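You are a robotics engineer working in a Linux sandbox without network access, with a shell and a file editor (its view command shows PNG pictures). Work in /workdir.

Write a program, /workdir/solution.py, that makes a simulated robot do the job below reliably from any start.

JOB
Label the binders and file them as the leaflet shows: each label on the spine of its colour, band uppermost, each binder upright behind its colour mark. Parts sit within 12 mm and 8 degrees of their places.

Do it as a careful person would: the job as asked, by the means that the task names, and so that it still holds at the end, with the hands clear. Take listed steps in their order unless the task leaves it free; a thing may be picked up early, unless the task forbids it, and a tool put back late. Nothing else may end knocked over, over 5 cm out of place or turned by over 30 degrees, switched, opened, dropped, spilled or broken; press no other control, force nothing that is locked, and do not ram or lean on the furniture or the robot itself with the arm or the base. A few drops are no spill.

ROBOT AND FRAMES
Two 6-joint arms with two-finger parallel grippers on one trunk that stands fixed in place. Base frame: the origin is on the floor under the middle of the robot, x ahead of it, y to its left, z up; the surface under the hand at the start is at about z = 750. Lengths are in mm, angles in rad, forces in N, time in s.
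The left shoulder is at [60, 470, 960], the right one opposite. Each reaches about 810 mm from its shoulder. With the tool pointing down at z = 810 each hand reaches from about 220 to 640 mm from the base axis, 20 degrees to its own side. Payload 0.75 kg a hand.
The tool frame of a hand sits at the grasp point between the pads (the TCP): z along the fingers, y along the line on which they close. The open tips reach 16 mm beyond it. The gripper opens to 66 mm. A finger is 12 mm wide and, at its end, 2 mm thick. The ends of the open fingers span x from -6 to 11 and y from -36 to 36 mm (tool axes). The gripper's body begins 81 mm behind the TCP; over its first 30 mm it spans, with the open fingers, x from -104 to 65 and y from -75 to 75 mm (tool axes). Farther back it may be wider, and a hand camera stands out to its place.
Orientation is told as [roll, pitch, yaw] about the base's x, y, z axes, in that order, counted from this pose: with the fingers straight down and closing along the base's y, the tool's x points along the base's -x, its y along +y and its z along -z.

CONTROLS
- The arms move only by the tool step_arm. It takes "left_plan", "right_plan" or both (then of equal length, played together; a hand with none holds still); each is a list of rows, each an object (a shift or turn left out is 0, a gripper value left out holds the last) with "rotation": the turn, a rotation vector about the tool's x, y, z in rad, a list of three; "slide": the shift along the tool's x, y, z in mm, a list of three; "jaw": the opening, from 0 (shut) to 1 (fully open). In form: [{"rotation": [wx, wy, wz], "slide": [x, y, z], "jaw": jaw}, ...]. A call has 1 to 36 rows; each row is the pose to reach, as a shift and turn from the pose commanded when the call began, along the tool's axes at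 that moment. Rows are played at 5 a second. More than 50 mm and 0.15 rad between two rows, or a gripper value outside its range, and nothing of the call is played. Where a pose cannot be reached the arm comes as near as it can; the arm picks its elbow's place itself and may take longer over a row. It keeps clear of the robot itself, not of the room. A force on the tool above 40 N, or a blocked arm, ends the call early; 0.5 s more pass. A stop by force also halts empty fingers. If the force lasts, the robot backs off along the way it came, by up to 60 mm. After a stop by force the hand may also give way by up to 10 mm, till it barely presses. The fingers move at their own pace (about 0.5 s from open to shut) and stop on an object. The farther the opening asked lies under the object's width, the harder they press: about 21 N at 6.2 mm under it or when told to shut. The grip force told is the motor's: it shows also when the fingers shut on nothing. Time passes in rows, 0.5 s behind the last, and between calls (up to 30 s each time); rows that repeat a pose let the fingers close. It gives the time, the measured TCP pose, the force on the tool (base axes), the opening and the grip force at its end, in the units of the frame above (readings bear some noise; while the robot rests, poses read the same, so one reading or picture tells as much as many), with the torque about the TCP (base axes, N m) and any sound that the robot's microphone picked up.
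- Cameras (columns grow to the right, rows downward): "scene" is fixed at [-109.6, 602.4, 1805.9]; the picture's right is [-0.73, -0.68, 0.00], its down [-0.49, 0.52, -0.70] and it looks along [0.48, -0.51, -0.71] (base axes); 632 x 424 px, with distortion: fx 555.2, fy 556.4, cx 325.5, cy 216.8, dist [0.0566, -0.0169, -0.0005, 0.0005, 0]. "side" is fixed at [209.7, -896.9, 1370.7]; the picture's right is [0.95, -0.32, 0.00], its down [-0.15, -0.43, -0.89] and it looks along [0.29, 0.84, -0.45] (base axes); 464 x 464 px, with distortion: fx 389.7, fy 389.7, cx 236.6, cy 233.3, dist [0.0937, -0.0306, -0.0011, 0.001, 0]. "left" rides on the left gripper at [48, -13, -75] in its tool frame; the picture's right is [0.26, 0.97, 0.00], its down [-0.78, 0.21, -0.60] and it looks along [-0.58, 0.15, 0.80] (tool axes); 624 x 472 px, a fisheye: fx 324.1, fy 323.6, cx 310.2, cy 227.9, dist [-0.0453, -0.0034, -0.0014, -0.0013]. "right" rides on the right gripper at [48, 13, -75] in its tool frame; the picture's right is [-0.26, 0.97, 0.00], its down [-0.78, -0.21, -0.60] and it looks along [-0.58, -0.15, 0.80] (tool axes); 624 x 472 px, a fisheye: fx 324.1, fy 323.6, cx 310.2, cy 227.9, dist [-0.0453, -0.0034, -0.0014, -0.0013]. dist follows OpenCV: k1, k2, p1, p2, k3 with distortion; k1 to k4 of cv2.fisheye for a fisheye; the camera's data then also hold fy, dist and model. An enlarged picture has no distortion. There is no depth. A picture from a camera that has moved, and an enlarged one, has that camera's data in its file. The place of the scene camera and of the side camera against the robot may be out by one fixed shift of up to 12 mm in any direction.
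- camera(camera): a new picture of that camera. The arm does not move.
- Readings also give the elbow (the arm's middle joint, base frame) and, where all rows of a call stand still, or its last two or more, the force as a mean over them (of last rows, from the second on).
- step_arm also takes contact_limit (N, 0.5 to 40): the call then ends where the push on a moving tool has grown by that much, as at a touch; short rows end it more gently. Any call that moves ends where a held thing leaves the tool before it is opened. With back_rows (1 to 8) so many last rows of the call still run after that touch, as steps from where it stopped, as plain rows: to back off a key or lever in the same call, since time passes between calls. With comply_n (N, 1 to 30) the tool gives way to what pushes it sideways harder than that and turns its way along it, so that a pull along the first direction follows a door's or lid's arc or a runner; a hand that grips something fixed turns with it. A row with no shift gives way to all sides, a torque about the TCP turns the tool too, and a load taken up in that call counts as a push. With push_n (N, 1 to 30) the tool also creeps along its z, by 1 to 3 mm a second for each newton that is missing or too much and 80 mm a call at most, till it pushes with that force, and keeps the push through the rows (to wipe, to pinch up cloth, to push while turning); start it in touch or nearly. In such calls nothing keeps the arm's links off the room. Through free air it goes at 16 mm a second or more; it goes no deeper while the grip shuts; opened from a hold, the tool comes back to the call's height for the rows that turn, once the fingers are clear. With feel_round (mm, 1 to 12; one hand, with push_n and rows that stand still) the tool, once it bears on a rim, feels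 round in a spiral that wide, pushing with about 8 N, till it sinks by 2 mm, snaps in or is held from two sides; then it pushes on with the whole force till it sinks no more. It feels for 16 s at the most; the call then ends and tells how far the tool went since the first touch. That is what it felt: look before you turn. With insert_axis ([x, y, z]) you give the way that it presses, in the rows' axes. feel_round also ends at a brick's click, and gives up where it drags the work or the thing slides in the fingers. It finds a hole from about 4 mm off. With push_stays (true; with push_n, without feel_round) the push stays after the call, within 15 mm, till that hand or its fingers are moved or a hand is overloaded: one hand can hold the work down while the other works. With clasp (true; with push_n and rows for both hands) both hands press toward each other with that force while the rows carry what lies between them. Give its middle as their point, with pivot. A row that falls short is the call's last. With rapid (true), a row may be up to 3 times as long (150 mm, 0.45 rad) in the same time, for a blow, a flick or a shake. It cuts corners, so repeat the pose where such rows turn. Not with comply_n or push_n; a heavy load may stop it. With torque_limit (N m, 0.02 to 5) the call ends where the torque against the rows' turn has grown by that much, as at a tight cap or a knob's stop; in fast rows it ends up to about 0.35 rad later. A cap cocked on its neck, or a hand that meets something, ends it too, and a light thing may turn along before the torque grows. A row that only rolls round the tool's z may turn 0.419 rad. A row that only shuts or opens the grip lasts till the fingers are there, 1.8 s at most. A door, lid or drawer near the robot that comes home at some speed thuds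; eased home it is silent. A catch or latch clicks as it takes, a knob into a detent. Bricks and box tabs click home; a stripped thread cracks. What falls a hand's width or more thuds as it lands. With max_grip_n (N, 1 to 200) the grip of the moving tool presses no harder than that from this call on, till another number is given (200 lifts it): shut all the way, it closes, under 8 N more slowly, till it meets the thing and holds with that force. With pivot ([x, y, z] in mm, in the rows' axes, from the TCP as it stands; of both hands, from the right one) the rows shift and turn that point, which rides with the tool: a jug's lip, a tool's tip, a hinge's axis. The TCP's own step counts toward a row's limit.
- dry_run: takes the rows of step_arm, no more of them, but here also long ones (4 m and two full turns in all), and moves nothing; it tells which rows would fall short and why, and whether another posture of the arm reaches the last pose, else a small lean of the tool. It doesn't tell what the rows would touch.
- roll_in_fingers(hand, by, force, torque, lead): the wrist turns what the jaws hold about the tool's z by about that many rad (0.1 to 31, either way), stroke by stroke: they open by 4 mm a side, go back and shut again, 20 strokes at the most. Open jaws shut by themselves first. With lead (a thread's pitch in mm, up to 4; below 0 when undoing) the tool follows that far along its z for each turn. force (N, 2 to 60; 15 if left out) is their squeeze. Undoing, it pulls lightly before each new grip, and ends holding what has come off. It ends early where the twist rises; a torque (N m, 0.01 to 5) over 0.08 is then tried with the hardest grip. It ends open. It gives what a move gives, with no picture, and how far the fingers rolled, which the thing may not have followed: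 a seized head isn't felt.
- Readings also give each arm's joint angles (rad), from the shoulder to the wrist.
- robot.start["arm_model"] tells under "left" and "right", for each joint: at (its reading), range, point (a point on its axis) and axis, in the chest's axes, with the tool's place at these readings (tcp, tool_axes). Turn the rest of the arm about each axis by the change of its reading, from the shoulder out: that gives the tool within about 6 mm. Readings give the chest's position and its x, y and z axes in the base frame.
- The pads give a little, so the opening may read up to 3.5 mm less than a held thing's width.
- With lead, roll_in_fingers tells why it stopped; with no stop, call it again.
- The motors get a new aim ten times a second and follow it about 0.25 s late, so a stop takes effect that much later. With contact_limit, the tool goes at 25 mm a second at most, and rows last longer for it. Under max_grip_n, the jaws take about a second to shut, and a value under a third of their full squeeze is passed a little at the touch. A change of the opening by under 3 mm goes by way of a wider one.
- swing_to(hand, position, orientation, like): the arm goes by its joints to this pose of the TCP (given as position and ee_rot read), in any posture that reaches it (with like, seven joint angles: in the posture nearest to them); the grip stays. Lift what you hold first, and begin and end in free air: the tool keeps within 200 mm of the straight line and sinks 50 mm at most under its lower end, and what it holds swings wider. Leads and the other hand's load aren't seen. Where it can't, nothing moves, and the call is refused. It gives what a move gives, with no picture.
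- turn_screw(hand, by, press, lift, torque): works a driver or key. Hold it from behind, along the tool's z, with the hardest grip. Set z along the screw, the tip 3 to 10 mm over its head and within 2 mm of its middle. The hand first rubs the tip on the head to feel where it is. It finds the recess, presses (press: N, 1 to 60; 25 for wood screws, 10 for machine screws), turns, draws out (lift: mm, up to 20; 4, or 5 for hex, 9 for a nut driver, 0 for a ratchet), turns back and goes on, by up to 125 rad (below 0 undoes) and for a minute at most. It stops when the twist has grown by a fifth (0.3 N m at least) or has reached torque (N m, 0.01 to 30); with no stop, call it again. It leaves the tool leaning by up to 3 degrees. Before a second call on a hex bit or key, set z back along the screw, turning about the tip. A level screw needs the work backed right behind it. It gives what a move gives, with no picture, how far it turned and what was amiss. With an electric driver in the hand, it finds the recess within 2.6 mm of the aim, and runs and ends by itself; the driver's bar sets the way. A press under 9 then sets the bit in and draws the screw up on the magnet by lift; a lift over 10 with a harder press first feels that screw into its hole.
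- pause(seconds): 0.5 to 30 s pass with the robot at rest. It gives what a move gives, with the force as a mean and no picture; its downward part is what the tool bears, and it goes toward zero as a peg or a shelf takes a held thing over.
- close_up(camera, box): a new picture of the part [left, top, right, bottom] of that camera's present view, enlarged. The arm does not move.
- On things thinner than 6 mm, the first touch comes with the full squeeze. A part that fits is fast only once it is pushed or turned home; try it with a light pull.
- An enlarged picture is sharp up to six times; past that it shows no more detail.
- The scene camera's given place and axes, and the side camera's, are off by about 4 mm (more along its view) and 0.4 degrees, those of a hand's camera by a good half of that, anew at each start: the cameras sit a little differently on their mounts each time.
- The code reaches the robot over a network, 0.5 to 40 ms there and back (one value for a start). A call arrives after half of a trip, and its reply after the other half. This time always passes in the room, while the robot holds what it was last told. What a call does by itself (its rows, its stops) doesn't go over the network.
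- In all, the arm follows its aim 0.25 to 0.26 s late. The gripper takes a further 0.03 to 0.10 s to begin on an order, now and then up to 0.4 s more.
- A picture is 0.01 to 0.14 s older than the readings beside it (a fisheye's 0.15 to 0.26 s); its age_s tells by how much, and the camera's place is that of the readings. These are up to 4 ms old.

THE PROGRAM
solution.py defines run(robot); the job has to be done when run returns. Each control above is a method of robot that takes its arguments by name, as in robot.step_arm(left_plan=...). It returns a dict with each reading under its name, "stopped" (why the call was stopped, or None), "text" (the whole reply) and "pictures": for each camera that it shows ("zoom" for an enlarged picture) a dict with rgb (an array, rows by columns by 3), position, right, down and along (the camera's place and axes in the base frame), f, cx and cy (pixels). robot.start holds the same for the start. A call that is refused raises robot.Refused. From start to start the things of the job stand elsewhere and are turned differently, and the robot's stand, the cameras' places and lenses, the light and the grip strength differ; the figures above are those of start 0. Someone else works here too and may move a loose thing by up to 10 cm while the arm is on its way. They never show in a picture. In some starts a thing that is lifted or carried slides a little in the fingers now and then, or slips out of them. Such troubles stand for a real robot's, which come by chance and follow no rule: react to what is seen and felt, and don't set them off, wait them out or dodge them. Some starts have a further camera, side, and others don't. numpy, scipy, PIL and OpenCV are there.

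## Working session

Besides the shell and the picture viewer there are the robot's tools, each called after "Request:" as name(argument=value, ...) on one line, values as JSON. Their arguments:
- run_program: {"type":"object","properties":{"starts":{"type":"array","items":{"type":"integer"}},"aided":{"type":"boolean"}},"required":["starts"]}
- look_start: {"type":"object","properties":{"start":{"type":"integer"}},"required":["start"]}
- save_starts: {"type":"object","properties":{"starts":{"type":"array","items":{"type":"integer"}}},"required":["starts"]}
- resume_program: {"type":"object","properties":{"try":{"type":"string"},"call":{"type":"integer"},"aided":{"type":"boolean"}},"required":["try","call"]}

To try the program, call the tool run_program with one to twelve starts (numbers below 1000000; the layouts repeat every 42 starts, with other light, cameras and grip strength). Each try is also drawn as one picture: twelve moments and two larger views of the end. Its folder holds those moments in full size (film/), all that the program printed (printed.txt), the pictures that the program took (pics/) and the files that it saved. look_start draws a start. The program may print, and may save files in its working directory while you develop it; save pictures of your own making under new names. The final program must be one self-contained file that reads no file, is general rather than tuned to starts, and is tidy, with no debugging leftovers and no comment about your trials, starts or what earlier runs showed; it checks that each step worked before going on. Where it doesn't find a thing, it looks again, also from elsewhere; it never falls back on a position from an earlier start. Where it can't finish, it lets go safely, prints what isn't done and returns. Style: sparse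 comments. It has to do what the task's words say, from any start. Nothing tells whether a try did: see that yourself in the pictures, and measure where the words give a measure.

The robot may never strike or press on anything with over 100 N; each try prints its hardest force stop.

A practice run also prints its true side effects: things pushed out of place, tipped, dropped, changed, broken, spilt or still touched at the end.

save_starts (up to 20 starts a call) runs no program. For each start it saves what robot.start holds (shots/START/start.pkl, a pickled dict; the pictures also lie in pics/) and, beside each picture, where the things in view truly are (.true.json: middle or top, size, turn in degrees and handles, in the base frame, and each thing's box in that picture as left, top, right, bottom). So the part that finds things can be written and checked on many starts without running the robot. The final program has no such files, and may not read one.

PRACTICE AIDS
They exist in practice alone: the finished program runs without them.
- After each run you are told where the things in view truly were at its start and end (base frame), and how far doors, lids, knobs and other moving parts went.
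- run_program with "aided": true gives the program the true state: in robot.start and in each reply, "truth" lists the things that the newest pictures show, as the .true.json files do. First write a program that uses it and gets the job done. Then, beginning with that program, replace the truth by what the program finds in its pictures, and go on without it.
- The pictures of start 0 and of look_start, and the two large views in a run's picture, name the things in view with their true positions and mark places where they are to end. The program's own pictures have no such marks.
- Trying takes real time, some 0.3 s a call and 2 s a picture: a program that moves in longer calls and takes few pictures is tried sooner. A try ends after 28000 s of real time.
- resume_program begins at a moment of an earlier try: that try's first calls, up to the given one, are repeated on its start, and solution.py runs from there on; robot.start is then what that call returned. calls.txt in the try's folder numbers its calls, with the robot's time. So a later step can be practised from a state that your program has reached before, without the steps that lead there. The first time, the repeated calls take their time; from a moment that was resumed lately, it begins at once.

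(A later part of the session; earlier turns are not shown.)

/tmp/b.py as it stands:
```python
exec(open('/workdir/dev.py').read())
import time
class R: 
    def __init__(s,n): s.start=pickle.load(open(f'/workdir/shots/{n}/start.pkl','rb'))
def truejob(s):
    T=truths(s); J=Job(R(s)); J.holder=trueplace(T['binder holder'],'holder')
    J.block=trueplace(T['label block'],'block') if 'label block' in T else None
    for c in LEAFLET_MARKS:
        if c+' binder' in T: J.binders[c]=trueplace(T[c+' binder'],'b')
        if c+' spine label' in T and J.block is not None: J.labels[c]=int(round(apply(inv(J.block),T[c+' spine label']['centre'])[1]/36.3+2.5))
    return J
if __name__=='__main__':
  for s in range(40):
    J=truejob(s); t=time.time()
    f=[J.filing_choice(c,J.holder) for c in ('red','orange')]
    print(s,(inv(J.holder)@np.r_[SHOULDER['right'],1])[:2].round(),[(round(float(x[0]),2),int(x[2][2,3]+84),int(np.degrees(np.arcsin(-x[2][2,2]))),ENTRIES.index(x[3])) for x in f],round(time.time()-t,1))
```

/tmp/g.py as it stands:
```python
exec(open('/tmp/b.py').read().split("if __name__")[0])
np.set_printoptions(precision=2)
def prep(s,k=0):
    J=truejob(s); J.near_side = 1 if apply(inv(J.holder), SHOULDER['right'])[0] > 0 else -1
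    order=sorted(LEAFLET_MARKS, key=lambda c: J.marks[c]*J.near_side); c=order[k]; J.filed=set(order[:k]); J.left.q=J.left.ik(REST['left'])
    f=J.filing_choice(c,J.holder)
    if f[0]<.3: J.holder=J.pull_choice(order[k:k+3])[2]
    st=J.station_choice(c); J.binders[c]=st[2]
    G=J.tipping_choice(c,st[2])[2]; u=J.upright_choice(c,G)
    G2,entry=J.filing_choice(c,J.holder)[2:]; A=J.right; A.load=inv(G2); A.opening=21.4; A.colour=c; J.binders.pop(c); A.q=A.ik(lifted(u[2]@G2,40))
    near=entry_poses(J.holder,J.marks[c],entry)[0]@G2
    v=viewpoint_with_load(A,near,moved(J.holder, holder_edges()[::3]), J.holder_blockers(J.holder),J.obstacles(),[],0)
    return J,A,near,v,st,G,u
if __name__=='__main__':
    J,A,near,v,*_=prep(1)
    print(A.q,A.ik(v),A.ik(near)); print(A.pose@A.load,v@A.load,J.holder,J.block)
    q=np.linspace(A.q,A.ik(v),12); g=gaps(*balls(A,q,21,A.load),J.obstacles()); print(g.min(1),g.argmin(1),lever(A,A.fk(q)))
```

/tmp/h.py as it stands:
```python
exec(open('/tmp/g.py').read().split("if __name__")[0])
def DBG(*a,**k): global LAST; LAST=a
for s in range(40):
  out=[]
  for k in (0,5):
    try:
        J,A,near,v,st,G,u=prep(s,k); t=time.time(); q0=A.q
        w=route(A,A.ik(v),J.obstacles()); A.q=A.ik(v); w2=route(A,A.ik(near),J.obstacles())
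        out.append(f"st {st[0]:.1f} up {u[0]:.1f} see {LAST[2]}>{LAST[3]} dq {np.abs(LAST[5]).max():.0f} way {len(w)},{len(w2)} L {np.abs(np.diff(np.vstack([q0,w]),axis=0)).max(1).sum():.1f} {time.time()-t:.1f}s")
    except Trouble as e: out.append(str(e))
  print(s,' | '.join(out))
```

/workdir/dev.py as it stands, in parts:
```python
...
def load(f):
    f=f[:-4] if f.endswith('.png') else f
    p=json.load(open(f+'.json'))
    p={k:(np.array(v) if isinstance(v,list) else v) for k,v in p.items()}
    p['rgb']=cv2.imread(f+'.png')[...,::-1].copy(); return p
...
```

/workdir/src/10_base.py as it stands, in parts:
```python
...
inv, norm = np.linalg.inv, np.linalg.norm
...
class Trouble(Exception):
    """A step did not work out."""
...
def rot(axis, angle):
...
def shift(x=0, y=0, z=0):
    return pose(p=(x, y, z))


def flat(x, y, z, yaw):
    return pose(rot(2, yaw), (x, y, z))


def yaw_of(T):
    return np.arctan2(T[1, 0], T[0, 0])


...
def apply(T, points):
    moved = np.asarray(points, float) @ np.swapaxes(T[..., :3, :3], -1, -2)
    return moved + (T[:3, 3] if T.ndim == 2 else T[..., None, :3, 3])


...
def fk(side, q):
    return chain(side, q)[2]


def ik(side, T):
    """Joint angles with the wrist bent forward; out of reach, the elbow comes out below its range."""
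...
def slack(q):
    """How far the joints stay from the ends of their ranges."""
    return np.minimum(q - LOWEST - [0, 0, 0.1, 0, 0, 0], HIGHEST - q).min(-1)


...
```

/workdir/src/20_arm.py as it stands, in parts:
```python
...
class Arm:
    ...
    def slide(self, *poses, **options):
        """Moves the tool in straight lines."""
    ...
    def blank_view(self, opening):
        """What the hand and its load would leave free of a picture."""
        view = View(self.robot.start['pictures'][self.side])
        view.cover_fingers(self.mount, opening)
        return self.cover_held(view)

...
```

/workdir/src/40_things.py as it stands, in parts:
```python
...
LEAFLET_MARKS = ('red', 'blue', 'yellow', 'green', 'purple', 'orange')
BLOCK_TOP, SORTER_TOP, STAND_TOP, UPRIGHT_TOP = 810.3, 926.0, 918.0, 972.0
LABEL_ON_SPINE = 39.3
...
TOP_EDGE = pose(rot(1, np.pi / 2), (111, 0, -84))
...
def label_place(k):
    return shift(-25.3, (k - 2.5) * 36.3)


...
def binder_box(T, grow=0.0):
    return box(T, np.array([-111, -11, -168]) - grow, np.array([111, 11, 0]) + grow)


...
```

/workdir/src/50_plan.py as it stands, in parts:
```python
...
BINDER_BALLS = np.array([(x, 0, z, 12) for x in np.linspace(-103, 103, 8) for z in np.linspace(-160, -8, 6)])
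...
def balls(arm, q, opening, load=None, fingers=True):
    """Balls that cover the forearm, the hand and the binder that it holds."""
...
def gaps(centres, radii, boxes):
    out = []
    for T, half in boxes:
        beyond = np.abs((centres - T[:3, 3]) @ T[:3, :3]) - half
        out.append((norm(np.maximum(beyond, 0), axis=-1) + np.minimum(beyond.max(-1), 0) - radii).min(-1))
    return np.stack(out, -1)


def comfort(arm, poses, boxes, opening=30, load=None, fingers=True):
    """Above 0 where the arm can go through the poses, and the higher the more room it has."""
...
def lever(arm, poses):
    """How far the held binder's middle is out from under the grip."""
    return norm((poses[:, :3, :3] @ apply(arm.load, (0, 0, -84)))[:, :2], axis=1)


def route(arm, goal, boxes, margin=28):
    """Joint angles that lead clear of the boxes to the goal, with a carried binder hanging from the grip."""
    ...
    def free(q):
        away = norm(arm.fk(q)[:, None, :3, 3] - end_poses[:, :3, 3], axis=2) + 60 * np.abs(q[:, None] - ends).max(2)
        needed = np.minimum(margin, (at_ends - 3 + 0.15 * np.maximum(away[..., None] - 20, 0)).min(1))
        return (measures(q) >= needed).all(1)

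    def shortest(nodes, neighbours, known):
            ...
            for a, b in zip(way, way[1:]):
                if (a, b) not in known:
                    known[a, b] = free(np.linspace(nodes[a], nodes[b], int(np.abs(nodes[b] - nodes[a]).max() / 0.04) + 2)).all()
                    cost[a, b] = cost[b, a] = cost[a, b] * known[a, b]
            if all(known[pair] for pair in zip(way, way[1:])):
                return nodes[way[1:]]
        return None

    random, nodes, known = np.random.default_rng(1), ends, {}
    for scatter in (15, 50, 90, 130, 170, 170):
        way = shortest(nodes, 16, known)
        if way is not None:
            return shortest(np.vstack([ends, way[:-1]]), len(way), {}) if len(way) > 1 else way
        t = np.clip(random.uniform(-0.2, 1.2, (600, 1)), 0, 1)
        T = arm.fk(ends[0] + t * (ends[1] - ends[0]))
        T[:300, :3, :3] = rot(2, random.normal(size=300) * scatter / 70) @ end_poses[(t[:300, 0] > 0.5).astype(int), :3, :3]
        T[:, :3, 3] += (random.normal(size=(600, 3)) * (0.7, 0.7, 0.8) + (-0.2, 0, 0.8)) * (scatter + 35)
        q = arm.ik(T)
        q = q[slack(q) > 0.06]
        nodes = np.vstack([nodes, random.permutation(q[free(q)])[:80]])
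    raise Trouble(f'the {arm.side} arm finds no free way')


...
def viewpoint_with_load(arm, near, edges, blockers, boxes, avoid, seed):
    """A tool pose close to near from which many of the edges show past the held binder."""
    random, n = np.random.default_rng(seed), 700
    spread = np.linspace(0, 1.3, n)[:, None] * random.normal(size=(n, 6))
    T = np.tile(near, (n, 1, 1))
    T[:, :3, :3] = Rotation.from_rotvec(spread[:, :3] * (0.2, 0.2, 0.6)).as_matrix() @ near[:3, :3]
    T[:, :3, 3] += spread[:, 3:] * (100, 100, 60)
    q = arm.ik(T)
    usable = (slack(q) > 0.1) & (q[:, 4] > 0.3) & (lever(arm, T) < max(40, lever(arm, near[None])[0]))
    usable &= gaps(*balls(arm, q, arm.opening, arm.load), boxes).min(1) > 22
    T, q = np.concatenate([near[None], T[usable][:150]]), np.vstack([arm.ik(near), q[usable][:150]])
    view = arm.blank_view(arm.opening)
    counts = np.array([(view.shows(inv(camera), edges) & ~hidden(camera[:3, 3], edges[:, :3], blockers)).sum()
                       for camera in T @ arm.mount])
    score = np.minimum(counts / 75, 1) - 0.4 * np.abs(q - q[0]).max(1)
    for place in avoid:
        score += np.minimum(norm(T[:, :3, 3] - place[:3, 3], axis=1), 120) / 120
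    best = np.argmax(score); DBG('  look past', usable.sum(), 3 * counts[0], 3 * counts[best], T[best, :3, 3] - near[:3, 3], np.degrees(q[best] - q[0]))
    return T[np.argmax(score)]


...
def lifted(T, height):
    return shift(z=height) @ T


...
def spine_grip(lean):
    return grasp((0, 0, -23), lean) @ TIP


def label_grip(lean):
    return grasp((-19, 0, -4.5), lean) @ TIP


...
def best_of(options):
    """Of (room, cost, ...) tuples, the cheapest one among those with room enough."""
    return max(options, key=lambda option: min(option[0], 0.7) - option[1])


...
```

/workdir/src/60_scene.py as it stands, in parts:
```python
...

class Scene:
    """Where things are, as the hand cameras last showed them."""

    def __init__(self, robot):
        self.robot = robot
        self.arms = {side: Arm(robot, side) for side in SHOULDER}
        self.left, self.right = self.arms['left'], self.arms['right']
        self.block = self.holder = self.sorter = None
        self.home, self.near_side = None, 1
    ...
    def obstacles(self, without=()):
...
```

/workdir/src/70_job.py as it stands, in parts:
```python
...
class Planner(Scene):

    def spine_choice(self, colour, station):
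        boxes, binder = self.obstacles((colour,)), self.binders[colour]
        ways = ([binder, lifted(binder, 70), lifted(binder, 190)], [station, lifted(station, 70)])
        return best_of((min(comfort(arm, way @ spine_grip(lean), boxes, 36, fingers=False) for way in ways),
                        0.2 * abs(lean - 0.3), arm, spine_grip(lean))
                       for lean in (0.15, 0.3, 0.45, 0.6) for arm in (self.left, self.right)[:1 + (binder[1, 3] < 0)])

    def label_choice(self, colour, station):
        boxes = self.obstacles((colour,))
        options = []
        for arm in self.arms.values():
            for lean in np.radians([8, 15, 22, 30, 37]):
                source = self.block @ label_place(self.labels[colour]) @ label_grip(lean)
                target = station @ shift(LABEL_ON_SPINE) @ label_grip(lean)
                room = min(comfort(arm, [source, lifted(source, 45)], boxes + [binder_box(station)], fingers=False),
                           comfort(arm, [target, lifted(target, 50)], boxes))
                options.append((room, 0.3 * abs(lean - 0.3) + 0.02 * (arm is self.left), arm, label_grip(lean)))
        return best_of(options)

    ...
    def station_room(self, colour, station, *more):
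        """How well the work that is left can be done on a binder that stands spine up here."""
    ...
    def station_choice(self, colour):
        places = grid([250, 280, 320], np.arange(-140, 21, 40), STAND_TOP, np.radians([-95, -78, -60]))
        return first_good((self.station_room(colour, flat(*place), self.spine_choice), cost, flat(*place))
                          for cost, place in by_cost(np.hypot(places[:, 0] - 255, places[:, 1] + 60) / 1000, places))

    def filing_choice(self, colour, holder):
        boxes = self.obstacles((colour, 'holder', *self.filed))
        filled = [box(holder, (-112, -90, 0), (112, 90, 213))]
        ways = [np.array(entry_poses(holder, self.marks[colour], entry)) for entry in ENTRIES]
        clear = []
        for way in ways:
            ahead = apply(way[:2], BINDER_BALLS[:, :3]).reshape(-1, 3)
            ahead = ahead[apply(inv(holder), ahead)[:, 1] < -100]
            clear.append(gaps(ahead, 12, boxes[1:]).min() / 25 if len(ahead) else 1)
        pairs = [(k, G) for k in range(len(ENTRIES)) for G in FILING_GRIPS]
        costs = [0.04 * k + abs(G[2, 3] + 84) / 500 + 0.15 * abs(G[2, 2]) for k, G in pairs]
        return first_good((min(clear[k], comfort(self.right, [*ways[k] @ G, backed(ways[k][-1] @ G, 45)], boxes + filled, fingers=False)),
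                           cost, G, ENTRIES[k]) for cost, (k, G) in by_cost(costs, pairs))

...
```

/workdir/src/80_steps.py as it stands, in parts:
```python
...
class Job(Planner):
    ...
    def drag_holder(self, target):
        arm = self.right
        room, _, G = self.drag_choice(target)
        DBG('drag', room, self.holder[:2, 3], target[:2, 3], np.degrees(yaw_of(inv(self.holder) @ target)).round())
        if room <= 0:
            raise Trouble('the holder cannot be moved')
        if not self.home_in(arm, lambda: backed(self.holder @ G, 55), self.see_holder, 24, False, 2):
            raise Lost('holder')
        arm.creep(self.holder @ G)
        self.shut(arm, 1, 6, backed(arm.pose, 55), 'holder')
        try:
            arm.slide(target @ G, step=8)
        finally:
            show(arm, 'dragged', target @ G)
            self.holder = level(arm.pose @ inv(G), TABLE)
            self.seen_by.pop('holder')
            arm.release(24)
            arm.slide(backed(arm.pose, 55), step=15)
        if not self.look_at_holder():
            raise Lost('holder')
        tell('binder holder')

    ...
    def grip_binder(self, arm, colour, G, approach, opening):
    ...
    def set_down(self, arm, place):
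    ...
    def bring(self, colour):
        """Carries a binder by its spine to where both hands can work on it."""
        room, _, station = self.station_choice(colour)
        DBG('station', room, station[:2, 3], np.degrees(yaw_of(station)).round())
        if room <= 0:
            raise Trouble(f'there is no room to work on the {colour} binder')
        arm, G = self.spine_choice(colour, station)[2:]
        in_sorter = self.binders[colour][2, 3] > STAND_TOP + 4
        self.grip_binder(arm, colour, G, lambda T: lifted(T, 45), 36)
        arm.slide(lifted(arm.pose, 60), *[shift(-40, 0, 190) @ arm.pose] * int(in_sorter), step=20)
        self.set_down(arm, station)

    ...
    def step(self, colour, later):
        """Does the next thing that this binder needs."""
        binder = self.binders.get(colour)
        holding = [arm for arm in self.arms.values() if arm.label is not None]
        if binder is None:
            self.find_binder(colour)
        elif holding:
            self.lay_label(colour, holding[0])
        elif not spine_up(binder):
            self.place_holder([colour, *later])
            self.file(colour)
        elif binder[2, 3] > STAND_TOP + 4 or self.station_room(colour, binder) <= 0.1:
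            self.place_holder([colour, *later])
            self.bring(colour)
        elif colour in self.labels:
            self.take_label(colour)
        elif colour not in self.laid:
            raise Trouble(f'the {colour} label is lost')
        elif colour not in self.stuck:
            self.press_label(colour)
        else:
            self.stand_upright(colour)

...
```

```bash
cd /workdir; python3 - <<'E'
b=open('/tmp/b.py').read(); g=open('/tmp/g.py').read()
open('/workdir/plan_dev.py','w').write(b[:b.index("if __name__")]+g[g.index('np.set_print'):g.rindex("if __name__")])
h=open('/tmp/h.py').read(); open('/tmp/h.py','w').write("exec(open('/workdir/plan_dev.py').read())\n"+h.split('\n',1)[1])
E
python3 /tmp/h.py
```

```text
0 st 0.6 up 1.0 see 63>81 dq 9 way 3,1 L 1.0 0.1s | st 0.7 up 0.7 see 33>117 dq 9 way 2,2 L 0.6 0.1s
1 st 0.7 up 0.7 see 81>303 dq 70 way 4,1 L 4.1 0.2s | st 0.8 up 1.0 see 39>150 dq 19 way 2,2 L 1.7 0.2s
2 st 0.7 up 0.8 see 42>42 dq 0 way 4,1 L 1.7 0.4s | st 0.8 up 0.7 see 48>150 dq 24 way 2,1 L 1.6 0.2s
3 the right arm finds no free way | st 0.8 up 0.9 see 0>117 dq 16 way 3,1 L 1.2 0.1s
4 the right arm finds no free way | st 0.8 up 1.0 see 33>114 dq 11 way 1,2 L 0.5 0.0s
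5 st 0.7 up 0.9 see 0>132 dq 36 way 2,2 L 2.1 0.2s | the right arm finds no free way
6 st 0.8 up 0.7 see 6>240 dq 28 way 4,2 L 2.3 0.3s | st 0.8 up 0.9 see 0>120 dq 54 way 1,3 L 1.8 0.2s
7 st 0.8 up 1.0 see 282>282 dq 0 way 3,1 L 1.5 0.1s | st 0.6 up 1.0 see 39>156 dq 22 way 1,2 L 0.6 0.1s
8 the right arm finds no free way | st 0.8 up 1.0 see 33>117 dq 13 way 3,2 L 1.1 0.2s
9 the right arm finds no free way | st 0.8 up 1.0 see 48>156 dq 16 way 2,1 L 1.6 0.1s
10 st -0.0 up 0.8 see 12>231 dq 29 way 2,1 L 1.4 0.2s | st 0.8 up 0.8 see 0>69 dq 41 way 3,3 L 1.9 0.3s
11 st 0.7 up 0.8 see 18>456 dq 17 way 2,3 L 1.2 0.1s | st 0.8 up 0.8 see 0>135 dq 43 way 3,1 L 1.6 0.2s
12 st 0.8 up 0.8 see 18>231 dq 17 way 2,1 L 0.7 0.1s | st 0.8 up 1.0 see 39>156 dq 27 way 2,3 L 1.5 0.2s
13 st 0.7 up 1.0 see 6>213 dq 19 way 4,1 L 1.3 0.1s | st 0.8 up 0.7 see 33>129 dq 15 way 2,2 L 0.9 0.1s
14 st 0.7 up 1.0 see 330>330 dq 0 way 4,1 L 1.9 0.6s | st 0.7 up 1.0 see 39>156 dq 25 way 1,2 L 0.8 0.1s
15 st 0.7 up 1.0 see 0>0 dq 0 way 2,1 L 0.6 0.1s | st 0.6 up 1.0 see 33>129 dq 21 way 2,1 L 0.6 0.1s
16 st 0.7 up 1.0 see 162>228 dq 7 way 1,1 L 0.5 0.0s | st 0.7 up 0.9 see 33>108 dq 6 way 1,2 L 0.5 0.1s
17 st 0.8 up 0.7 see 6>246 dq 26 way 3,2 L 1.5 0.3s | st 0.8 up 0.9 see 0>0 dq 0 way 4,1 L 1.7 0.2s
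18 the right arm finds no free way | st 0.8 up 1.0 see 48>159 dq 20 way 1,2 L 1.0 0.1s
19 st 0.6 up 1.0 see 63>63 dq 0 way 3,1 L 0.6 0.1s | st 0.8 up 0.7 see 33>117 dq 8 way 1,2 L 0.5 0.1s
20 st 0.8 up 1.0 see 162>342 dq 9 way 1,2 L 0.7 0.1s | st 0.8 up 1.0 see 33>96 dq 5 way 4,1 L 1.4 0.2s
21 st 0.8 up 0.8 see 30>189 dq 50 way 2,2 L 1.6 0.2s | st 0.8 up 1.0 see 9>150 dq 17 way 2,1 L 0.7 0.1s
22 st 0.8 up 1.0 see 174>366 dq 8 way 2,1 L 1.3 0.1s | st 0.8 up 1.0 see 33>129 dq 16 way 2,1 L 1.2 0.1s
23 st 0.8 up 0.7 see 186>204 dq 6 way 4,2 L 2.1 0.4s | st 0.8 up 1.0 see 39>159 dq 28 way 1,2 L 0.8 0.1s
24 st 0.6 up 1.0 see 282>282 dq 0 way 3,1 L 0.7 0.1s | st 0.7 up 1.0 see 39>159 dq 21 way 2,2 L 0.5 0.2s
25 st 0.8 up 1.0 see 0>0 dq 0 way 1,1 L 0.8 0.0s | st 0.7 up 1.0 see 33>117 dq 10 way 1,2 L 0.6 0.1s
26 st 0.8 up 1.0 see 357>357 dq 0 way 2,1 L 0.6 0.1s | st 0.8 up 1.0 see 33>138 dq 27 way 2,2 L 0.7 0.2s
27 st 0.8 up 1.0 see 282>282 dq 0 way 2,1 L 0.8 0.1s | st 0.8 up 1.0 see 39>189 dq 35 way 3,3 L 1.1 0.3s
28 st 0.7 up 0.8 see 216>237 dq 5 way 3,1 L 3.4 1.1s | st 0.8 up 1.0 see 39>168 dq 34 way 2,2 L 1.7 0.2s
29 st 1.0 up 0.7 see 282>282 dq 0 way 3,1 L 1.1 0.1s | st 0.8 up 1.0 see 39>147 dq 11 way 1,2 L 0.4 0.1s
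30 st 0.8 up 0.9 see 42>330 dq 12 way 2,1 L 1.1 0.1s | st 0.8 up 0.7 see 9>189 dq 13 way 3,1 L 1.3 0.1s
31 st 0.8 up 0.7 see 270>270 dq 0 way 4,1 L 2.2 1.0s | st 0.8 up 1.0 see 39>168 dq 34 way 1,1 L 1.8 0.0s
32 st 0.8 up 0.7 see 87>231 dq 65 way 2,4 L 1.1 0.2s | st 0.8 up 1.0 see 33>126 dq 20 way 1,1 L 0.6 0.0s
33 st 0.8 up 1.0 see 189>210 dq 6 way 1,1 L 0.5 0.0s | st 0.8 up 1.0 see 33>108 dq 10 way 3,2 L 1.2 0.2s
34 st 0.8 up 1.0 see 348>348 dq 0 way 2,1 L 0.4 0.1s | st 0.8 up 1.0 see 33>123 dq 19 way 2,2 L 1.6 0.3s
35 st 0.8 up 1.0 see 282>282 dq 0 way 6,1 L 1.9 0.3s | st 0.7 up 1.0 see 39>171 dq 34 way 2,1 L 1.4 0.1s
36 st 0.8 up 0.7 see 30>240 dq 16 way 2,1 L 1.5 0.2s | st 0.8 up 1.0 see 48>180 dq 32 way 1,2 L 1.2 0.1s
37 st 0.8 up 0.8 see 18>267 dq 15 way 2,2 L 1.1 0.1s | st 0.8 up 0.8 see 0>144 dq 38 way 2,1 L 1.7 0.1s
38 st 0.8 up 0.8 see 0>309 dq 22 way 2,1 L 2.1 0.1s | st 0.8 up 0.9 see 9>186 dq 36 way 4,1 L 2.2 0.2s
39 st 0.9 up 0.8 see 0>255 dq 19 way 2,2 L 2.3 0.2s | st 0.8 up 0.8 see 9>186 dq 25 way 2,2 L 1.6 0.3s
```

```bash
cd /workdir; cat > /tmp/i.py <<'E'
exec(open('/workdir/plan_dev.py').read())
for s,k in ((3,0),(4,0),(8,0),(9,0),(18,0),(5,5),(15,0),(25,0),(17,5)):
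    J,A,near,v,st,G,u=prep(s,k); B=J.obstacles()
    print('==',s,'holder',J.holder[:2,3],np.degrees(yaw_of(J.holder)).round(),J.filing_choice(A.colour,J.holder)[::3])
    for q in (A.q,A.ik(v),A.ik(near)):
        g=gaps(*balls(A,q[None],21,A.load),B)[0]; T=A.fk(q)@A.load@TOP_EDGE; print('  ',q,round(g.min()),g.argmin(),T[:3,3].round(),np.degrees(yaw_of(T)).round())
J=truejob(10); print(J.block, J.labels,{c:T[:3,3] for c,T in J.binders.items()})
E
python3 /tmp/i.py
```

```text
  look past 47 18 201 [  72.67 -117.01  -23.66] [-15.69   3.07  -1.77   8.99 -15.03 -14.74] 
== 3 holder [ 566.01 -441.79] 38.0 (np.float64(0.6007723863592002), [(-14, 209), (-14, 127), (-14, 52)])
   [ 1.3   0.53  1.37 -0.93  1.75 -1.07] 19 10 [ 370. -152. 1012.] 140.0
   [ 0.25  0.73  0.48 -0.88  1.38 -2.22] 34 7 [ 727. -508. 1162.] 135.0
   [ 0.53  0.68  0.51 -1.04  1.65 -1.97] 21 15 [ 648. -396. 1187.] 128.0
  look past 14 0 0 [0. 0. 0.] [0. 0. 0. 0. 0. 0.] 
== 4 holder [ 523.7  -350.22] -179.0 (np.float64(0.7496578585624061), [(-98, 92), (-80, 48)])
   [ 0.49  0.51  1.39  0.95  1.72 -2.04] 36 0 [ 310.  -96. 1012.] -40.0
   [-0.02  0.83  0.62  1.05  1.66 -1.48] 12 7 [ 614. -251. 1070.] -89.0
   [-0.02  0.83  0.62  1.05  1.66 -1.48] 12 7 [ 614. -251. 1070.] -89.0
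  look past 39 324 324 [0. 0. 0.] [0. 0. 0. 0. 0. 0.] 
== 8 holder [ 607.32 -389.37] -133.0 (np.float64(0.8057919957611329), [(-98, 92), (-80, 48)])
   [ 1.3   0.53  1.37 -0.93  1.75 -1.07] 36 0 [ 370. -152. 1012.] -40.0
   [ 0.79  0.63  0.99 -1.05  1.52 -1.54] -16 4 [ 599. -255. 1070.] -43.0
   [ 0.79  0.63  0.99 -1.05  1.52 -1.54] -16 4 [ 599. -255. 1070.] -43.0
  look past 9 0 291 [-235.4   -30.26    0.66] [-18.46 -54.03  69.99  25.88 -22.71 -46.4 ] 
== 9 holder [ 490.03 -441.57] 2.0 (np.float64(0.6305488876818481), [(-98, 92), (-80, 48)])
   [ 1.03  0.25  1.53 -0.19  1.86  2.77] 36 0 [ 260. -208. 1012.] 80.0
   [-0.25 -0.27  1.86 -0.09  1.42  0.66] 45 12 [ 355. -568. 1068.] 129.0
   [ 0.07  0.67  0.64 -0.54  1.81  1.47] 14 14 [ 586. -536. 1070.] 92.0
  look past 66 0 162 [ -78.72 -130.92  -28.06] [-16.55  -6.51  14.44  -4.    -1.34  -8.08] 
== 18 holder [ 548.32 -490.92] -36.0 (np.float64(0.9806129293985106), [(-14, 209), (-14, 127), (-14, 52)])
   [ 0.65  0.08  2.04  1.41  0.64 -1.8 ] 36 0 [ 370.  -40. 1012.] 80.0
   [-0.86  0.48  0.9   0.99  1.67 -1.4 ] 25 8 [ 547. -697. 1155.] 40.0
   [-0.57  0.59  0.64  1.06  1.69 -1.25] 21 15 [ 615. -557. 1187.] 54.0
  look past 19 0 117 [-163.01  120.82  -25.75] [ 15.53 -21.75  34.95   9.12  -0.76 -16.98] 
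== 5 holder [ 652. -462.] 101.0 (np.float64(0.8192330487636026), [(-14, 209), (-14, 127), (-14, 52)])
   [ 0.26 -0.37  2.23  0.55  1.28 -1.65] 36 0 [ 260. -264. 1012.] -80.0
   [ 0.43  0.08  1.2   0.17  1.55 -0.32] 106 10 [ 472. -221. 1152.] -134.0
   [ 0.16  0.46  0.59  0.01  1.57 -0.02] 11 18 [ 648. -369. 1187.] -169.0
  look past 80 0 0 [0. 0. 0.] [0. 0. 0. 0. 0. 0.] 
== 15 holder [ 484.9 -385.3] -161.0 (np.float64(0.7272380244388482), [(-98, 92), (-80, 48)])
   [ 0.67  0.5   1.13  0.51  1.62 -1.78] 25 11 [ 370.  -96. 1012.] -40.0
   [ 0.21  0.69  0.61  0.55  1.87 -1.54] 14 14 [ 540. -263. 1070.] -71.0
   [ 0.21  0.69  0.61  0.55  1.87 -1.54] 14 14 [ 540. -263. 1070.] -71.0
  look past 68 0 0 [0. 0. 0.] [0. 0. 0. 0. 0. 0.] 
== 25 holder [ 494.02 -518.64] 179.0 (np.float64(0.7259847134128807), [(-98, 92), (-80, 48)])
   [ 0.67  0.5   1.13  0.51  1.62 -1.78] 36 0 [ 370.  -96. 1012.] -40.0
   [-0.11  0.72  0.55  0.55  1.87 -1.5 ] 14 12 [ 588. -422. 1070.] -91.0
   [-0.11  0.72  0.55  0.55  1.87 -1.5 ] 14 12 [ 588. -422. 1070.] -91.0
  look past 88 0 0 [0. 0. 0.] [0. 0. 0. 0. 0. 0.] 
== 17 holder [ 564. -320.] 134.0 (np.float64(0.926461248530918), [(-84, 142), (-60, 87), (-40, 50)])
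   [ 0.37 -0.19  2.07  0.55  1.21 -1.56] 36 0 [ 310. -264. 1012.] -80.0
   [ 0.44  0.44  0.87  0.16  1.33 -0.32] 8 14 [ 560. -195. 1120.] -136.0
   [ 0.44  0.44  0.87  0.16  1.33 -0.32] 8 14 [ 560. -195. 1120.] -136.0
[[  0.84   0.54   0.   503.  ]
 [ -0.54   0.84   0.   -81.  ]
 [  0.     0.     1.   810.3 ]
 [  0.     0.     0.     1.  ]] {'red': 4, 'blue': 1, 'yellow': 5, 'green': 0, 'purple': 3, 'orange': 2} {'red': array([433., 197., 926.]), 'blue': array([474., 322., 926.]), 'yellow': array([406., 113., 926.]), 'green': array([460., 280., 926.]), 'purple': array([420., 155., 926.]), 'orange': array([447., 238., 926.])}
```

```bash
cd /workdir; cat > /tmp/i.py <<'E'
exec(open('/workdir/plan_dev.py').read())
for s in range(40):
    J=truejob(s); st=flat(280,-60,STAND_TOP,np.radians(-80))
    print(s,np.degrees(yaw_of(J.block)).round(),J.block[:2,3],' '.join(f"{J.spine_choice(c,st)[0]:.1f}/{J.label_choice(c,st)[0]:.1f}{J.label_choice(c,st)[2].side[0]}" for c in LEAFLET_MARKS if c in J.labels and c in J.binders), ' best',[round(float(J.station_choice(c)[0]),1) for c in LEAFLET_MARKS if c in J.labels and c in J.binders])
E
python3 /tmp/i.py; grep station runs/025_start10/dbg.txt
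```

```text
0 29.0 [408. -56.] 1.0/-0.9r 1.0/0.5r 1.0/-1.0r 1.0/0.7r 1.0/-0.4r 1.0/0.0r  best [0.6, 0.7, 0.6, 0.9, 0.8, 0.7]
1 36.0 [512. -80.] 1.0/1.0r 1.0/1.0r 1.0/1.0r 1.0/0.9r 1.0/1.0r 1.0/1.0r  best [0.7, 0.7, 0.8, 0.7, 0.7, 0.7]
2 18.0 [428. -96.] 1.0/-0.1r 1.0/0.6r 0.1/-0.3r 1.0/1.0r 1.0/0.1r 1.0/0.3r  best [0.8, 0.8, 0.1, 0.8, 0.7, 0.7]
3 -28.0 [519. -84.] 1.0/0.8l 1.0/1.0r 1.0/0.7l 1.0/1.0r 1.0/0.8l 1.0/1.0r  best [0.8, 0.8, 0.7, 0.8, 0.8, 0.8]
4 24.0 [441. -25.] 1.0/0.7r 1.0/1.0r 1.0/0.4r 1.0/1.0r 1.0/0.7r 1.0/1.0r  best [0.8, 0.8, 0.8, 0.8, 0.8, 0.8]
5 -13.0 [ 519. -110.] 1.0/0.7r 1.0/1.0r 1.0/0.7l 1.0/1.0r 1.0/1.0r 1.0/1.0r  best [0.7, 0.8, 0.7, 0.8, 0.8, 0.8]
6 -31.0 [537.  -6.] 1.0/0.8l 1.0/0.7l 1.0/0.9l 1.0/0.9r 1.0/1.0l 1.0/0.9l  best [0.8, 0.7, 0.8, 0.8, 0.8, 0.8]
7 -26.0 [ 540. -105.] 1.0/0.6l 1.0/1.0r 1.0/0.8l 1.0/1.0r 1.0/0.6r 1.0/1.0r  best [0.6, 0.8, 0.8, 0.8, 0.7, 0.8]
station -0.17342059248291208 [280. -60.] -60.0 
over station l 60.9 [280.  -59.2 924.9]  F [-2.4  5.4 -0.5] o 21.4 27.1   
over station r 133.9 [ 236.8 -108.7  972. ]  F [ 1.5  1.9 -2.4] o 21.4 27.0   Traceback (most recent call last):
  File "/tmp/i.py", line 4, in <module>
    print(s,np.degrees(yaw_of(J.block)).round(),J.block[:2,3],' '.join(f"{J.spine_choice(c,st)[0]:.1f}/{J.label_choice(c,st)[0]:.1f}{J.label_choice(c,st)[2].side[0]}" for c in LEAFLET_MARKS if c in J.labels and c in J.binders), ' best',[round(float(J.station_choice(c)[0]),1) for c in LEAFLET_MARKS if c in J.labels and c in J.binders])
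                       ~~~~~~^^^^^^^^^
  File "/workdir/src/10_base.py", line 65, in yaw_of
    return np.arctan2(T[1, 0], T[0, 0])
                      ~^^^^^^
TypeError: 'NoneType' object is not subscriptable
```

```bash
cd /workdir; cat > /tmp/i.py <<'E'
exec(open('/workdir/plan_dev.py').read())
for s in range(40):
    J=truejob(s)
    if J.block is None: print(s,'no block'); continue
    cs=[c for c in LEAFLET_MARKS if c in J.labels and c in J.binders]
    r=[round(float(J.station_choice(c)[0]),1) for c in cs]
    if min(r)<.5:
        print(s,np.degrees(yaw_of(J.block)).round(),J.block[:2,3],r)
        for c,x in zip(cs,r):
            if x<.5:
                st=flat(280,-60,STAND_TOP,np.radians(-80)); b=J.binders[c]
                print('   ',c,b[:2,3],np.degrees(yaw_of(b)).round(),J.spine_choice(c,st)[0],J.label_choice(c,st)[0],J.left.ik([b@spine_grip(.15),lifted(b,190)@spine_grip(.15)]), gaps(*balls(J.left,J.left.ik([b@spine_grip(.15)]),36,None,False),J.obstacles((c,))).round())
E
python3 /tmp/i.py
```

```text
2 18.0 [428. -96.] [0.8, 0.8, 0.1, 0.8, 0.7, 0.7]
    yellow [540. 167.] 27.0 0.10522930408046631 -0.27020267530777486 [[-0.61  0.78  0.83  0.13  1.45 -1.09]
 [-0.61  0.98 -0.13  0.17  2.21 -0.97]] [[219. 292. 246. 633.  18. 146. 365. 431. 736. 747. 201. 223. 493. 481. 462. 452.  69. 154. 118.  47.  87.]]
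8 no block
10 -33.0 [503. -81.] [-0.0, 1.0, 0.3, 1.0, 0.8, 1.0]
    red [433. 197.] -18.0 1.0 -0.2615111033584512 [[-0.65  0.34  1.6   0.06  1.06 -0.36]
 [-0.65  0.3   1.01  0.05  1.69 -0.33]] [[219. 228. 204. 602. 119. 249. 333. 502. 768. 814. 239. 226. 547. 535. 519. 509.  86.  68.  68.  46.  46.]]
    yellow [406. 113.] -18.0 1.0 0.2883050038352185 [[-0.83  0.45  1.41  0.08  1.15 -0.54]
 [-0.83  0.48  0.72  0.08  1.81 -0.49]] [[219. 208. 215. 515. 146. 276. 407. 439. 685. 742. 224. 211. 475. 462. 442. 431.  68. 154. 117.  47.  86.]]
16 -14.0 [577. -53.] [0.7, 0.9, 0.8, 1.0, 0.4, 0.7]
    purple [430. 201.] -2.0 1.0 0.401380760910587 [[-0.67  0.33  1.61  0.1   1.08 -0.67]
 [-0.67  0.29  1.02  0.09  1.71 -0.61]] [[219. 226. 204. 604. 119. 248. 331. 499. 772. 813. 239. 227. 485. 537. 546. 556.  46. 117.  46.  87.  68.]]
18 20.0 [ 541. -196.] [0.7, 0.8, -0.2, 0.8, 0.7, 0.8]
    yellow [563.  96.] 2.0 -0.634515986133241 1.0 [[-0.67  1.18  0.07  0.1   1.77 -0.68]
 [-0.67  1.18 -0.45  0.13  2.3  -0.61]] [[214. 238. 261. 595.   1. 130. 354. 376. 678. 690. 214. 229. 473. 460. 441. 431.  57. 121. 105.  39.  76.]]
23 2.0 [ 512. -153.] [0.8, 0.8, -0.2, 0.1, 0.8, 0.8]
    yellow [520. 130.] 22.0 -0.3138553472436376 1.0 [[-0.68  0.81  0.79  0.13  1.47 -1.07]
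 [-0.68  0.99 -0.15  0.17  2.22 -0.96]] [[219. 283. 247. 592.  35. 163. 388. 402. 699. 717. 205. 214. 420. 406. 384. 372.  68. 153. 117.  46.  87.]]
    green [453. 293.] 22.0 1.0 0.09276899231638482 [[-0.47  0.26  1.71  0.13  1.07 -0.91]
 [-0.47  0.2   1.15  0.11  1.69 -0.84]] [[219. 244. 201. 704. 101. 230. 261. 573. 860. 892. 319. 331. 561. 550. 534. 525.  69.  46. 117.  87.  47.]]
25 no block
31 no block
36 -16.0 [ 520. -126.] [0.8, 0.8, -0.2, 0.8, 0.7, 0.8]
    yellow [522.  92.] 8.0 -0.3776328765450068 0.7371472318000493 [[-0.72  0.96  0.5   0.11  1.58 -0.85]
 [-0.72  1.07 -0.28  0.15  2.25 -0.76]] [[219. 261. 256. 569.  28. 157. 387. 368. 662. 681. 181. 179. 424. 409. 388. 376.  68. 142. 117.  46.  86.]]
38 -30.0 [418. -46.] [0.7, 0.6, 0.8, 0.3, 0.7, 0.8]
    green [472. 329.] 13.0 1.0 -0.6077119434431499 [[-0.37  0.26  1.71  0.1   1.04 -0.64]
 [-0.37  0.2   1.15  0.08  1.66 -0.58]] [[219. 259. 203. 741.  79. 208. 234. 604. 896. 923. 264. 267. 510. 498. 480. 472.  68.  47. 117.  86.  47.]]
```

```bash
cd /workdir; cat > /tmp/i.py <<'E'
exec(open('/workdir/plan_dev.py').read())
for s,c in ((10,'red'),(23,'green'),(38,'green')):
    J=truejob(s); st=J.station_choice(c)[2]; boxes=J.obstacles((c,)); print(s,st[:2,3],np.degrees(yaw_of(st)))
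    for arm in J.arms.values():
      for lean in np.radians([8,22,37]):
        src=J.block@label_place(J.labels[c])@label_grip(lean); q=arm.ik([src,lifted(src,45)]); g=gaps(*balls(arm,q,30,None,False),boxes+[binder_box(st)]).min(0)
        tg=st @ shift(LABEL_ON_SPINE) @ label_grip(lean)
        print('  ',arm.side,round(lean,2),q[0],slack(q).min().round(2),g.min().round(),g.argmin(),len(g),round(comfort(arm,[tg,lifted(tg,50)],boxes),2))
E
python3 /tmp/i.py
```

```text
10 [ 280. -100.] -95.0
   left 0.14 [-0.85  1.35  0.06  0.04  1.6  -0.27] -0.28 -11.0 17 22 -1.03
   left 0.38 [-0.87  0.99  0.82  0.13  0.97 -0.35] 0.24 -7.0 17 22 0.7
   left 0.65 [-0.9   0.83  1.22  0.4   0.5  -0.62] 0.35 -13.0 17 22 1.0
   right 0.14 [ 0.85  1.37  0.03 -0.14  1.73  1.4 ] -0.31 25.0 17 22 0.97
   right 0.38 [ 0.93  1.36  0.07 -0.39  1.68  1.46] -0.27 13.0 17 22 0.84
   right 0.65 [ 1.01  1.4   0.09 -0.65  1.65  1.53] -0.24 3.0 21 22 0.32
23 [250. -60.] -78.0
   left 0.14 [-1.08  2.1  -1.42  0.18  2.39 -0.97] -1.76 -27.0 1 22 0.63
   left 0.38 [-1.14  2.02 -1.23  0.43  2.15 -0.9 ] -1.57 -31.0 1 22 1.0
   left 0.65 [-1.19  1.98 -1.07  0.65  1.91 -0.91] -1.39 -32.0 1 22 0.95
   right 0.14 [ 0.53  0.52  1.67 -0.09  0.84  0.55] 0.69 -13.0 15 22 1.0
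   right 0.38 [ 0.59  0.43  1.88 -0.39  0.54  0.86] 0.39 -13.0 15 22 1.0
   right 0.65 [ 0.66  0.4   2.06 -1.24  0.38  1.74] 0.23 2.0 15 22 0.33
38 [ 250. -140.] -78.0
   left 0.14 [-1.15  1.31  0.13  0.08  1.59 -0.62] -0.21 5.0 21 22 -1.55
   left 0.38 [-1.2   0.97  0.84  0.28  1.04 -0.78] 0.25 -10.0 21 22 -0.51
   left 0.65 [-1.26  0.86  1.17  0.66  0.72 -1.15] 0.36 -28.0 21 22 1.0
   right 0.14 [ 0.99  0.55  1.61 -0.17  0.98  1.6 ] 0.68 7.0 21 22 1.0
   right 0.38 [ 1.1   0.57  1.62 -0.45  1.02  1.88] 0.65 -10.0 21 22 1.0
   right 0.65 [ 1.21  0.64  1.6  -0.71  1.14  2.12] 0.59 -28.0 21 22 0.95
```

```bash
cd /workdir; python3 - <<'E'
def sub(f,a,b,n=1):
    s=open(f).read(); assert s.count(a)>=1,(f,a); open(f,'w').write(s.replace(a,b) if n==0 else s.replace(a,b,n))
def cut(f,a,b,new):
    s=open(f).read(); i=s.index(a); j=s.index(b,i) if b else len(s); open(f,'w').write(s[:i]+new+s[j:])
f='src/70_job.py'
cut(f,"    def spine_choice(","    def label_choice(",'''    def spine_choice(self, colour, station):
        boxes, binder = self.obstacles((colour,)), self.binders[colour]
        inward = -binder[:3, 0] * np.sign(binder[0, 0])
        exits = [[lifted(binder, 60), shift(*inward * back + 190 * Z) @ binder] for back in (40, 110, 180)]
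        options = []
        for k, way in enumerate(exits if in_sorter(binder) else [[lifted(binder, 40)]]):
            for lean in (0.15, 0.3, 0.45, 0.6):
                for arm in (self.left, self.right)[:1 + (binder[1, 3] < 0)]:
                    room = min(comfort(arm, poses @ spine_grip(lean), boxes, 36, fingers=False)
                               for poses in ([binder, *way], [station, lifted(station, 70)]))
                    options.append((room, 0.2 * abs(lean - 0.3) + 0.02 * k, arm, spine_grip(lean), way))
        return best_of(options)

''')
sub(f,"""        costs = [0.04 * k + abs(G[2, 3] + 84) / 500 + 0.15 * abs(G[2, 2]) for k, G in pairs]
""","""        ahead = apply(inv(np.array([ways[k][0] @ G for k, G in pairs]) @ self.right.mount), [apply(holder, (0, 0, 100))])[:, 0]
        costs = 0.25 * np.maximum(np.arccos(ahead[:, 2] / norm(ahead, axis=1)) - 0.5, 0)
        costs += [0.04 * k + abs(G[2, 3] + 84) / 500 + 0.15 * abs(G[2, 2]) for k, G in pairs]
""")
sub(f,"            ahead = apply(way[:2], BINDER_BALLS[:, :3]).reshape(-1, 3)\n            ahead = ahead[apply(inv(holder), ahead)[:, 1] < -100]\n            clear.append(gaps(ahead, 12, boxes[1:]).min() / 25 if len(ahead) else 1)",
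"            front = apply(way[:2], BINDER_BALLS[:, :3]).reshape(-1, 3)\n            front = front[apply(inv(holder), front)[:, 1] < -100]\n            clear.append(gaps(front, 12, boxes[1:]).min() / 25 if len(front) else 1)")
f='src/80_steps.py'
sub(f,"        if room <= 0:\n            raise Trouble(f'there is no room","        if room < -0.4:\n            raise Trouble(f'there is no room")
cut(f,"        arm, G = self.spine_choice(colour, station)[2:]","        self.set_down(arm, station)","""        arm, G, way = self.spine_choice(colour, station)[2:]
        planned = self.binders[colour]
        self.grip_binder(arm, colour, G, lambda T: lifted(T, 45), 36)
        arm.slide(*[shift(*(T - planned)[:3, 3]) @ arm.pose for T in way], step=20)
""")
sub(f,"binder[2, 3] > STAND_TOP + 4 or self.station_room(colour, binder) <= 0.1:","in_sorter(binder) or self.badly_placed(colour):")
sub('src/70_job.py',"    def filing_choice(",'''    def badly_placed(self, colour):
        room = self.station_room(colour, self.binders[colour])
        return room < 0.1 and self.station_choice(colour)[0] > room + 0.4

    def filing_choice(''')
sub('src/60_scene.py',"class Scene:",'''def in_sorter(T):
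    return T[2, 3] > STAND_TOP + 4


class Scene:''')
f='src/50_plan.py'
cut(f,"    random, n = np.random.default_rng(seed), 700","    view = arm.blank_view(arm.opening)",'''    random, n = np.random.default_rng(seed), 2500
    spread = np.linspace(0, 1.3, n)[:, None] * (random.normal(size=(n, 6)) + (0, 0, 0, -0.6, 0, 0.5))
    T = np.tile(near, (n, 1, 1))
    T[:, :3, :3] = Rotation.from_rotvec(spread[:, :3] * (0.2, 0.2, 0)).as_matrix() @ rot(2, spread[:, 2] * 1.2) @ near[:3, :3]
    T[:, :3, 3] += spread[:, 3:] * (120, 120, 60)
    q = arm.ik(T)
    usable = (slack(q) > 0.1) & (q[:, 4] > 0.3) & (lever(arm, T) < max(40, lever(arm, near[None])[0]))
    usable[usable] = gaps(*balls(arm, q[usable], arm.opening, arm.load), boxes).min(1) > 25
    T, q = np.concatenate([near[None], T[usable][:400]]), np.vstack([arm.ik(near), q[usable][:400]])
''')
sub(f,"np.minimum(counts / 75, 1) - 0.4 * np.abs(q - q[0]).max(1)","np.minimum(counts / 75, 1) - 0.35 * (np.abs(q - q[0]) * (1.5, 1, 0.7, 1, 1, 0.6)).max(1)")
sub(f,"""    random, nodes, known = np.random.default_rng(1), ends, {}
""","""    random, known = np.random.default_rng(1), {}
    q = arm.ik([shift(-back, 0, up) @ T for T in end_poses for up in (0, 50, 100, 160) for back in (0, 60, 130) if up or back])
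    nodes = np.vstack([ends, q[(slack(q) > 0.03) & free(q)]])
""")
sub(f,"""    raise Trouble(f'the {arm.side} arm finds no free way')""","""    if margin > 10:
        return route(arm, goal, boxes, margin - 9)
    raise Trouble(f'the {arm.side} arm finds no free way')""")
sub(f,"at_ends - 3 + 0.15 *","at_ends - 3 + margin / 190 *")
sub(f,"        way = shortest(nodes, 16, known)","        way = shortest(nodes, max(16, 40 - len(nodes)), known)")
E
python3 /tmp/h.py
```

```text
0 st 0.6 up 1.0 see 63>354 dq 56 way 2,3 L 1.3 0.2s | st 0.7 up 0.7 see 33>141 dq 24 way 1,2 L 0.5 0.0s
1 st 0.7 up 1.0 see 165>231 dq 13 way 3,1 L 2.6 0.2s | st 0.8 up 1.0 see 39>165 dq 27 way 2,2 L 2.0 0.2s
2 st 0.7 up 0.8 see 42>531 dq 19 way 2,2 L 1.1 0.0s | st 0.8 up 0.7 see 48>192 dq 71 way 3,2 L 9.3 0.3s
3 the right arm finds no free way | st 0.8 up 0.8 see 6>213 dq 19 way 2,2 L 2.2 0.1s
4 st 0.8 up 1.0 see 66>543 dq 16 way 3,3 L 1.2 0.1s | st 0.8 up 1.0 see 33>156 dq 26 way 1,2 L 0.8 0.0s
5 st 0.7 up 0.9 see 0>249 dq 18 way 2,1 L 1.5 0.1s | st 0.8 up 0.9 see 0>144 dq 47 way 1,3 L 2.1 0.7s
6 st 0.8 up 0.7 see 6>243 dq 28 way 3,2 L 1.4 0.1s | st 0.8 up 0.9 see 0>111 dq 51 way 1,1 L 2.2 0.0s
7 st 0.8 up 1.0 see 282>282 dq 0 way 3,1 L 1.9 0.2s | st 0.6 up 1.0 see 39>228 dq 51 way 2,1 L 0.6 0.0s
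8 st 0.8 up 1.0 see 324>324 dq 0 way 2,1 L 0.7 0.7s | st 0.8 up 1.0 see 33>156 dq 52 way 2,1 L 2.1 0.0s
9 st 0.8 up 0.8 see 87>282 dq 9 way 4,2 L 1.8 0.5s | st 0.8 up 1.0 see 48>213 dq 59 way 4,3 L 4.0 0.6s
10 st -0.0 up 0.8 see 12>252 dq 21 way 2,1 L 1.5 0.0s | st 0.8 up 0.8 see 0>111 dq 32 way 1,3 L 1.9 0.1s
11 st 0.7 up 0.8 see 18>237 dq 19 way 3,1 L 1.6 0.1s | st 0.8 up 0.8 see 0>153 dq 17 way 2,1 L 1.7 0.0s
12 st 0.8 up 0.8 see 18>411 dq 24 way 2,1 L 0.8 0.0s | st 0.8 up 1.0 see 39>186 dq 41 way 4,2 L 2.8 0.3s
13 st 0.7 up 1.0 see 6>420 dq 33 way 3,1 L 1.8 0.1s | st 0.8 up 0.7 see 33>129 dq 18 way 2,2 L 0.9 0.1s
14 st 0.7 up 1.0 see 330>330 dq 0 way 3,1 L 2.0 0.3s | st 0.7 up 1.0 see 39>201 dq 55 way 3,3 L 2.2 0.6s
15 st 0.7 up 1.0 see 45>219 dq 44 way 2,1 L 0.8 0.0s | st 0.6 up 1.0 see 33>162 dq 60 way 2,1 L 1.0 0.0s
16 st 0.7 up 1.0 see 162>249 dq 8 way 2,1 L 0.8 0.0s | st 0.7 up 0.9 see 33>138 dq 22 way 2,2 L 1.0 0.0s
17 st 0.8 up 0.7 see 6>249 dq 19 way 3,2 L 1.7 0.1s | st 0.8 up 0.8 see 12>174 dq 28 way 1,4 L 0.9 0.3s
18 the right arm finds no free way | st 0.8 up 1.0 see 48>189 dq 54 way 1,3 L 1.8 0.0s
19 st 0.6 up 1.0 see 63>342 dq 42 way 2,3 L 1.0 0.1s | st 0.8 up 0.7 see 33>159 dq 54 way 1,1 L 1.0 0.0s
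20 st 0.8 up 1.0 see 162>276 dq 9 way 1,1 L 0.6 0.0s | st 0.8 up 1.0 see 33>165 dq 36 way 2,2 L 0.6 0.1s
21 st 0.8 up 0.8 see 30>231 dq 31 way 1,3 L 0.4 0.0s | st 0.8 up 1.0 see 39>195 dq 24 way 2,2 L 2.5 0.1s
22 st 0.8 up 1.0 see 174>261 dq 7 way 2,1 L 1.4 0.0s | st 0.8 up 1.0 see 33>153 dq 42 way 3,2 L 2.2 0.3s
23 st 0.8 up 0.7 see 186>279 dq 11 way 3,2 L 2.4 0.2s | st 0.8 up 1.0 see 39>207 dq 57 way 4,3 L 2.0 0.6s
24 st 0.6 up 1.0 see 282>282 dq 0 way 3,1 L 1.1 0.1s | st 0.7 up 1.0 see 39>192 dq 48 way 1,1 L 0.5 0.0s
25 st 0.8 up 1.0 see 45>237 dq 50 way 1,2 L 1.2 0.0s | st 0.8 up 1.0 see 33>162 dq 53 way 1,1 L 0.9 0.0s
26 st 0.8 up 1.0 see 357>357 dq 0 way 2,1 L 0.6 0.0s | st 0.8 up 1.0 see 33>162 dq 60 way 1,1 L 0.8 0.0s
27 st 0.8 up 1.0 see 282>282 dq 0 way 2,1 L 1.1 0.0s | st 0.8 up 1.0 see 39>222 dq 51 way 1,1 L 0.4 0.0s
28 st 0.7 up 1.0 see 282>282 dq 0 way 5,1 L 1.6 0.5s | st 0.8 up 1.0 see 39>201 dq 27 way 5,3 L 1.8 0.8s
29 st 1.0 up 0.7 see 282>282 dq 0 way 3,1 L 1.6 0.2s | st 0.8 up 1.0 see 39>201 dq 36 way 3,3 L 1.2 0.2s
30 st 0.8 up 0.9 see 42>261 dq 12 way 2,1 L 1.1 0.0s | st 0.8 up 1.0 see 39>201 dq 33 way 1,3 L 2.6 0.1s
31 st 0.8 up 0.7 see 270>270 dq 0 way 3,1 L 2.3 0.1s | st 0.8 up 1.0 see 39>186 dq 54 way 4,3 L 2.7 0.4s
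32 st 0.8 up 0.7 see 303>303 dq 0 way 1,1 L 0.8 0.0s | st 0.8 up 1.0 see 33>159 dq 51 way 1,1 L 0.7 0.0s
33 st 0.8 up 0.8 see 276>276 dq 0 way 3,1 L 1.2 0.1s | st 0.8 up 1.0 see 33>120 dq 9 way 2,2 L 1.2 0.1s
34 st 0.8 up 1.0 see 348>348 dq 0 way 2,1 L 0.5 0.0s | st 0.8 up 1.0 see 33>120 dq 9 way 2,2 L 1.8 0.1s
35 st 0.8 up 1.0 see 282>282 dq 0 way 3,1 L 2.2 0.3s | st 0.7 up 1.0 see 39>225 dq 25 way 5,3 L 2.0 1.1s
36 st 0.8 up 0.7 see 30>228 dq 12 way 2,1 L 1.7 0.1s | st 0.8 up 1.0 see 48>204 dq 60 way 4,3 L 2.3 0.5s
37 st 0.8 up 0.8 see 18>225 dq 18 way 2,1 L 1.4 0.0s | st 0.8 up 0.8 see 0>180 dq 24 way 2,1 L 2.2 0.0s
38 st 0.8 up 0.8 see 219>225 dq 2 way 3,1 L 2.9 0.1s | st 0.8 up 0.9 see 9>198 dq 22 way 3,2 L 1.8 0.1s
39 st 0.9 up 0.8 see 219>219 dq 0 way 3,1 L 3.1 0.1s | st 0.8 up 0.8 see 9>204 dq 24 way 3,1 L 2.0 0.1s
```

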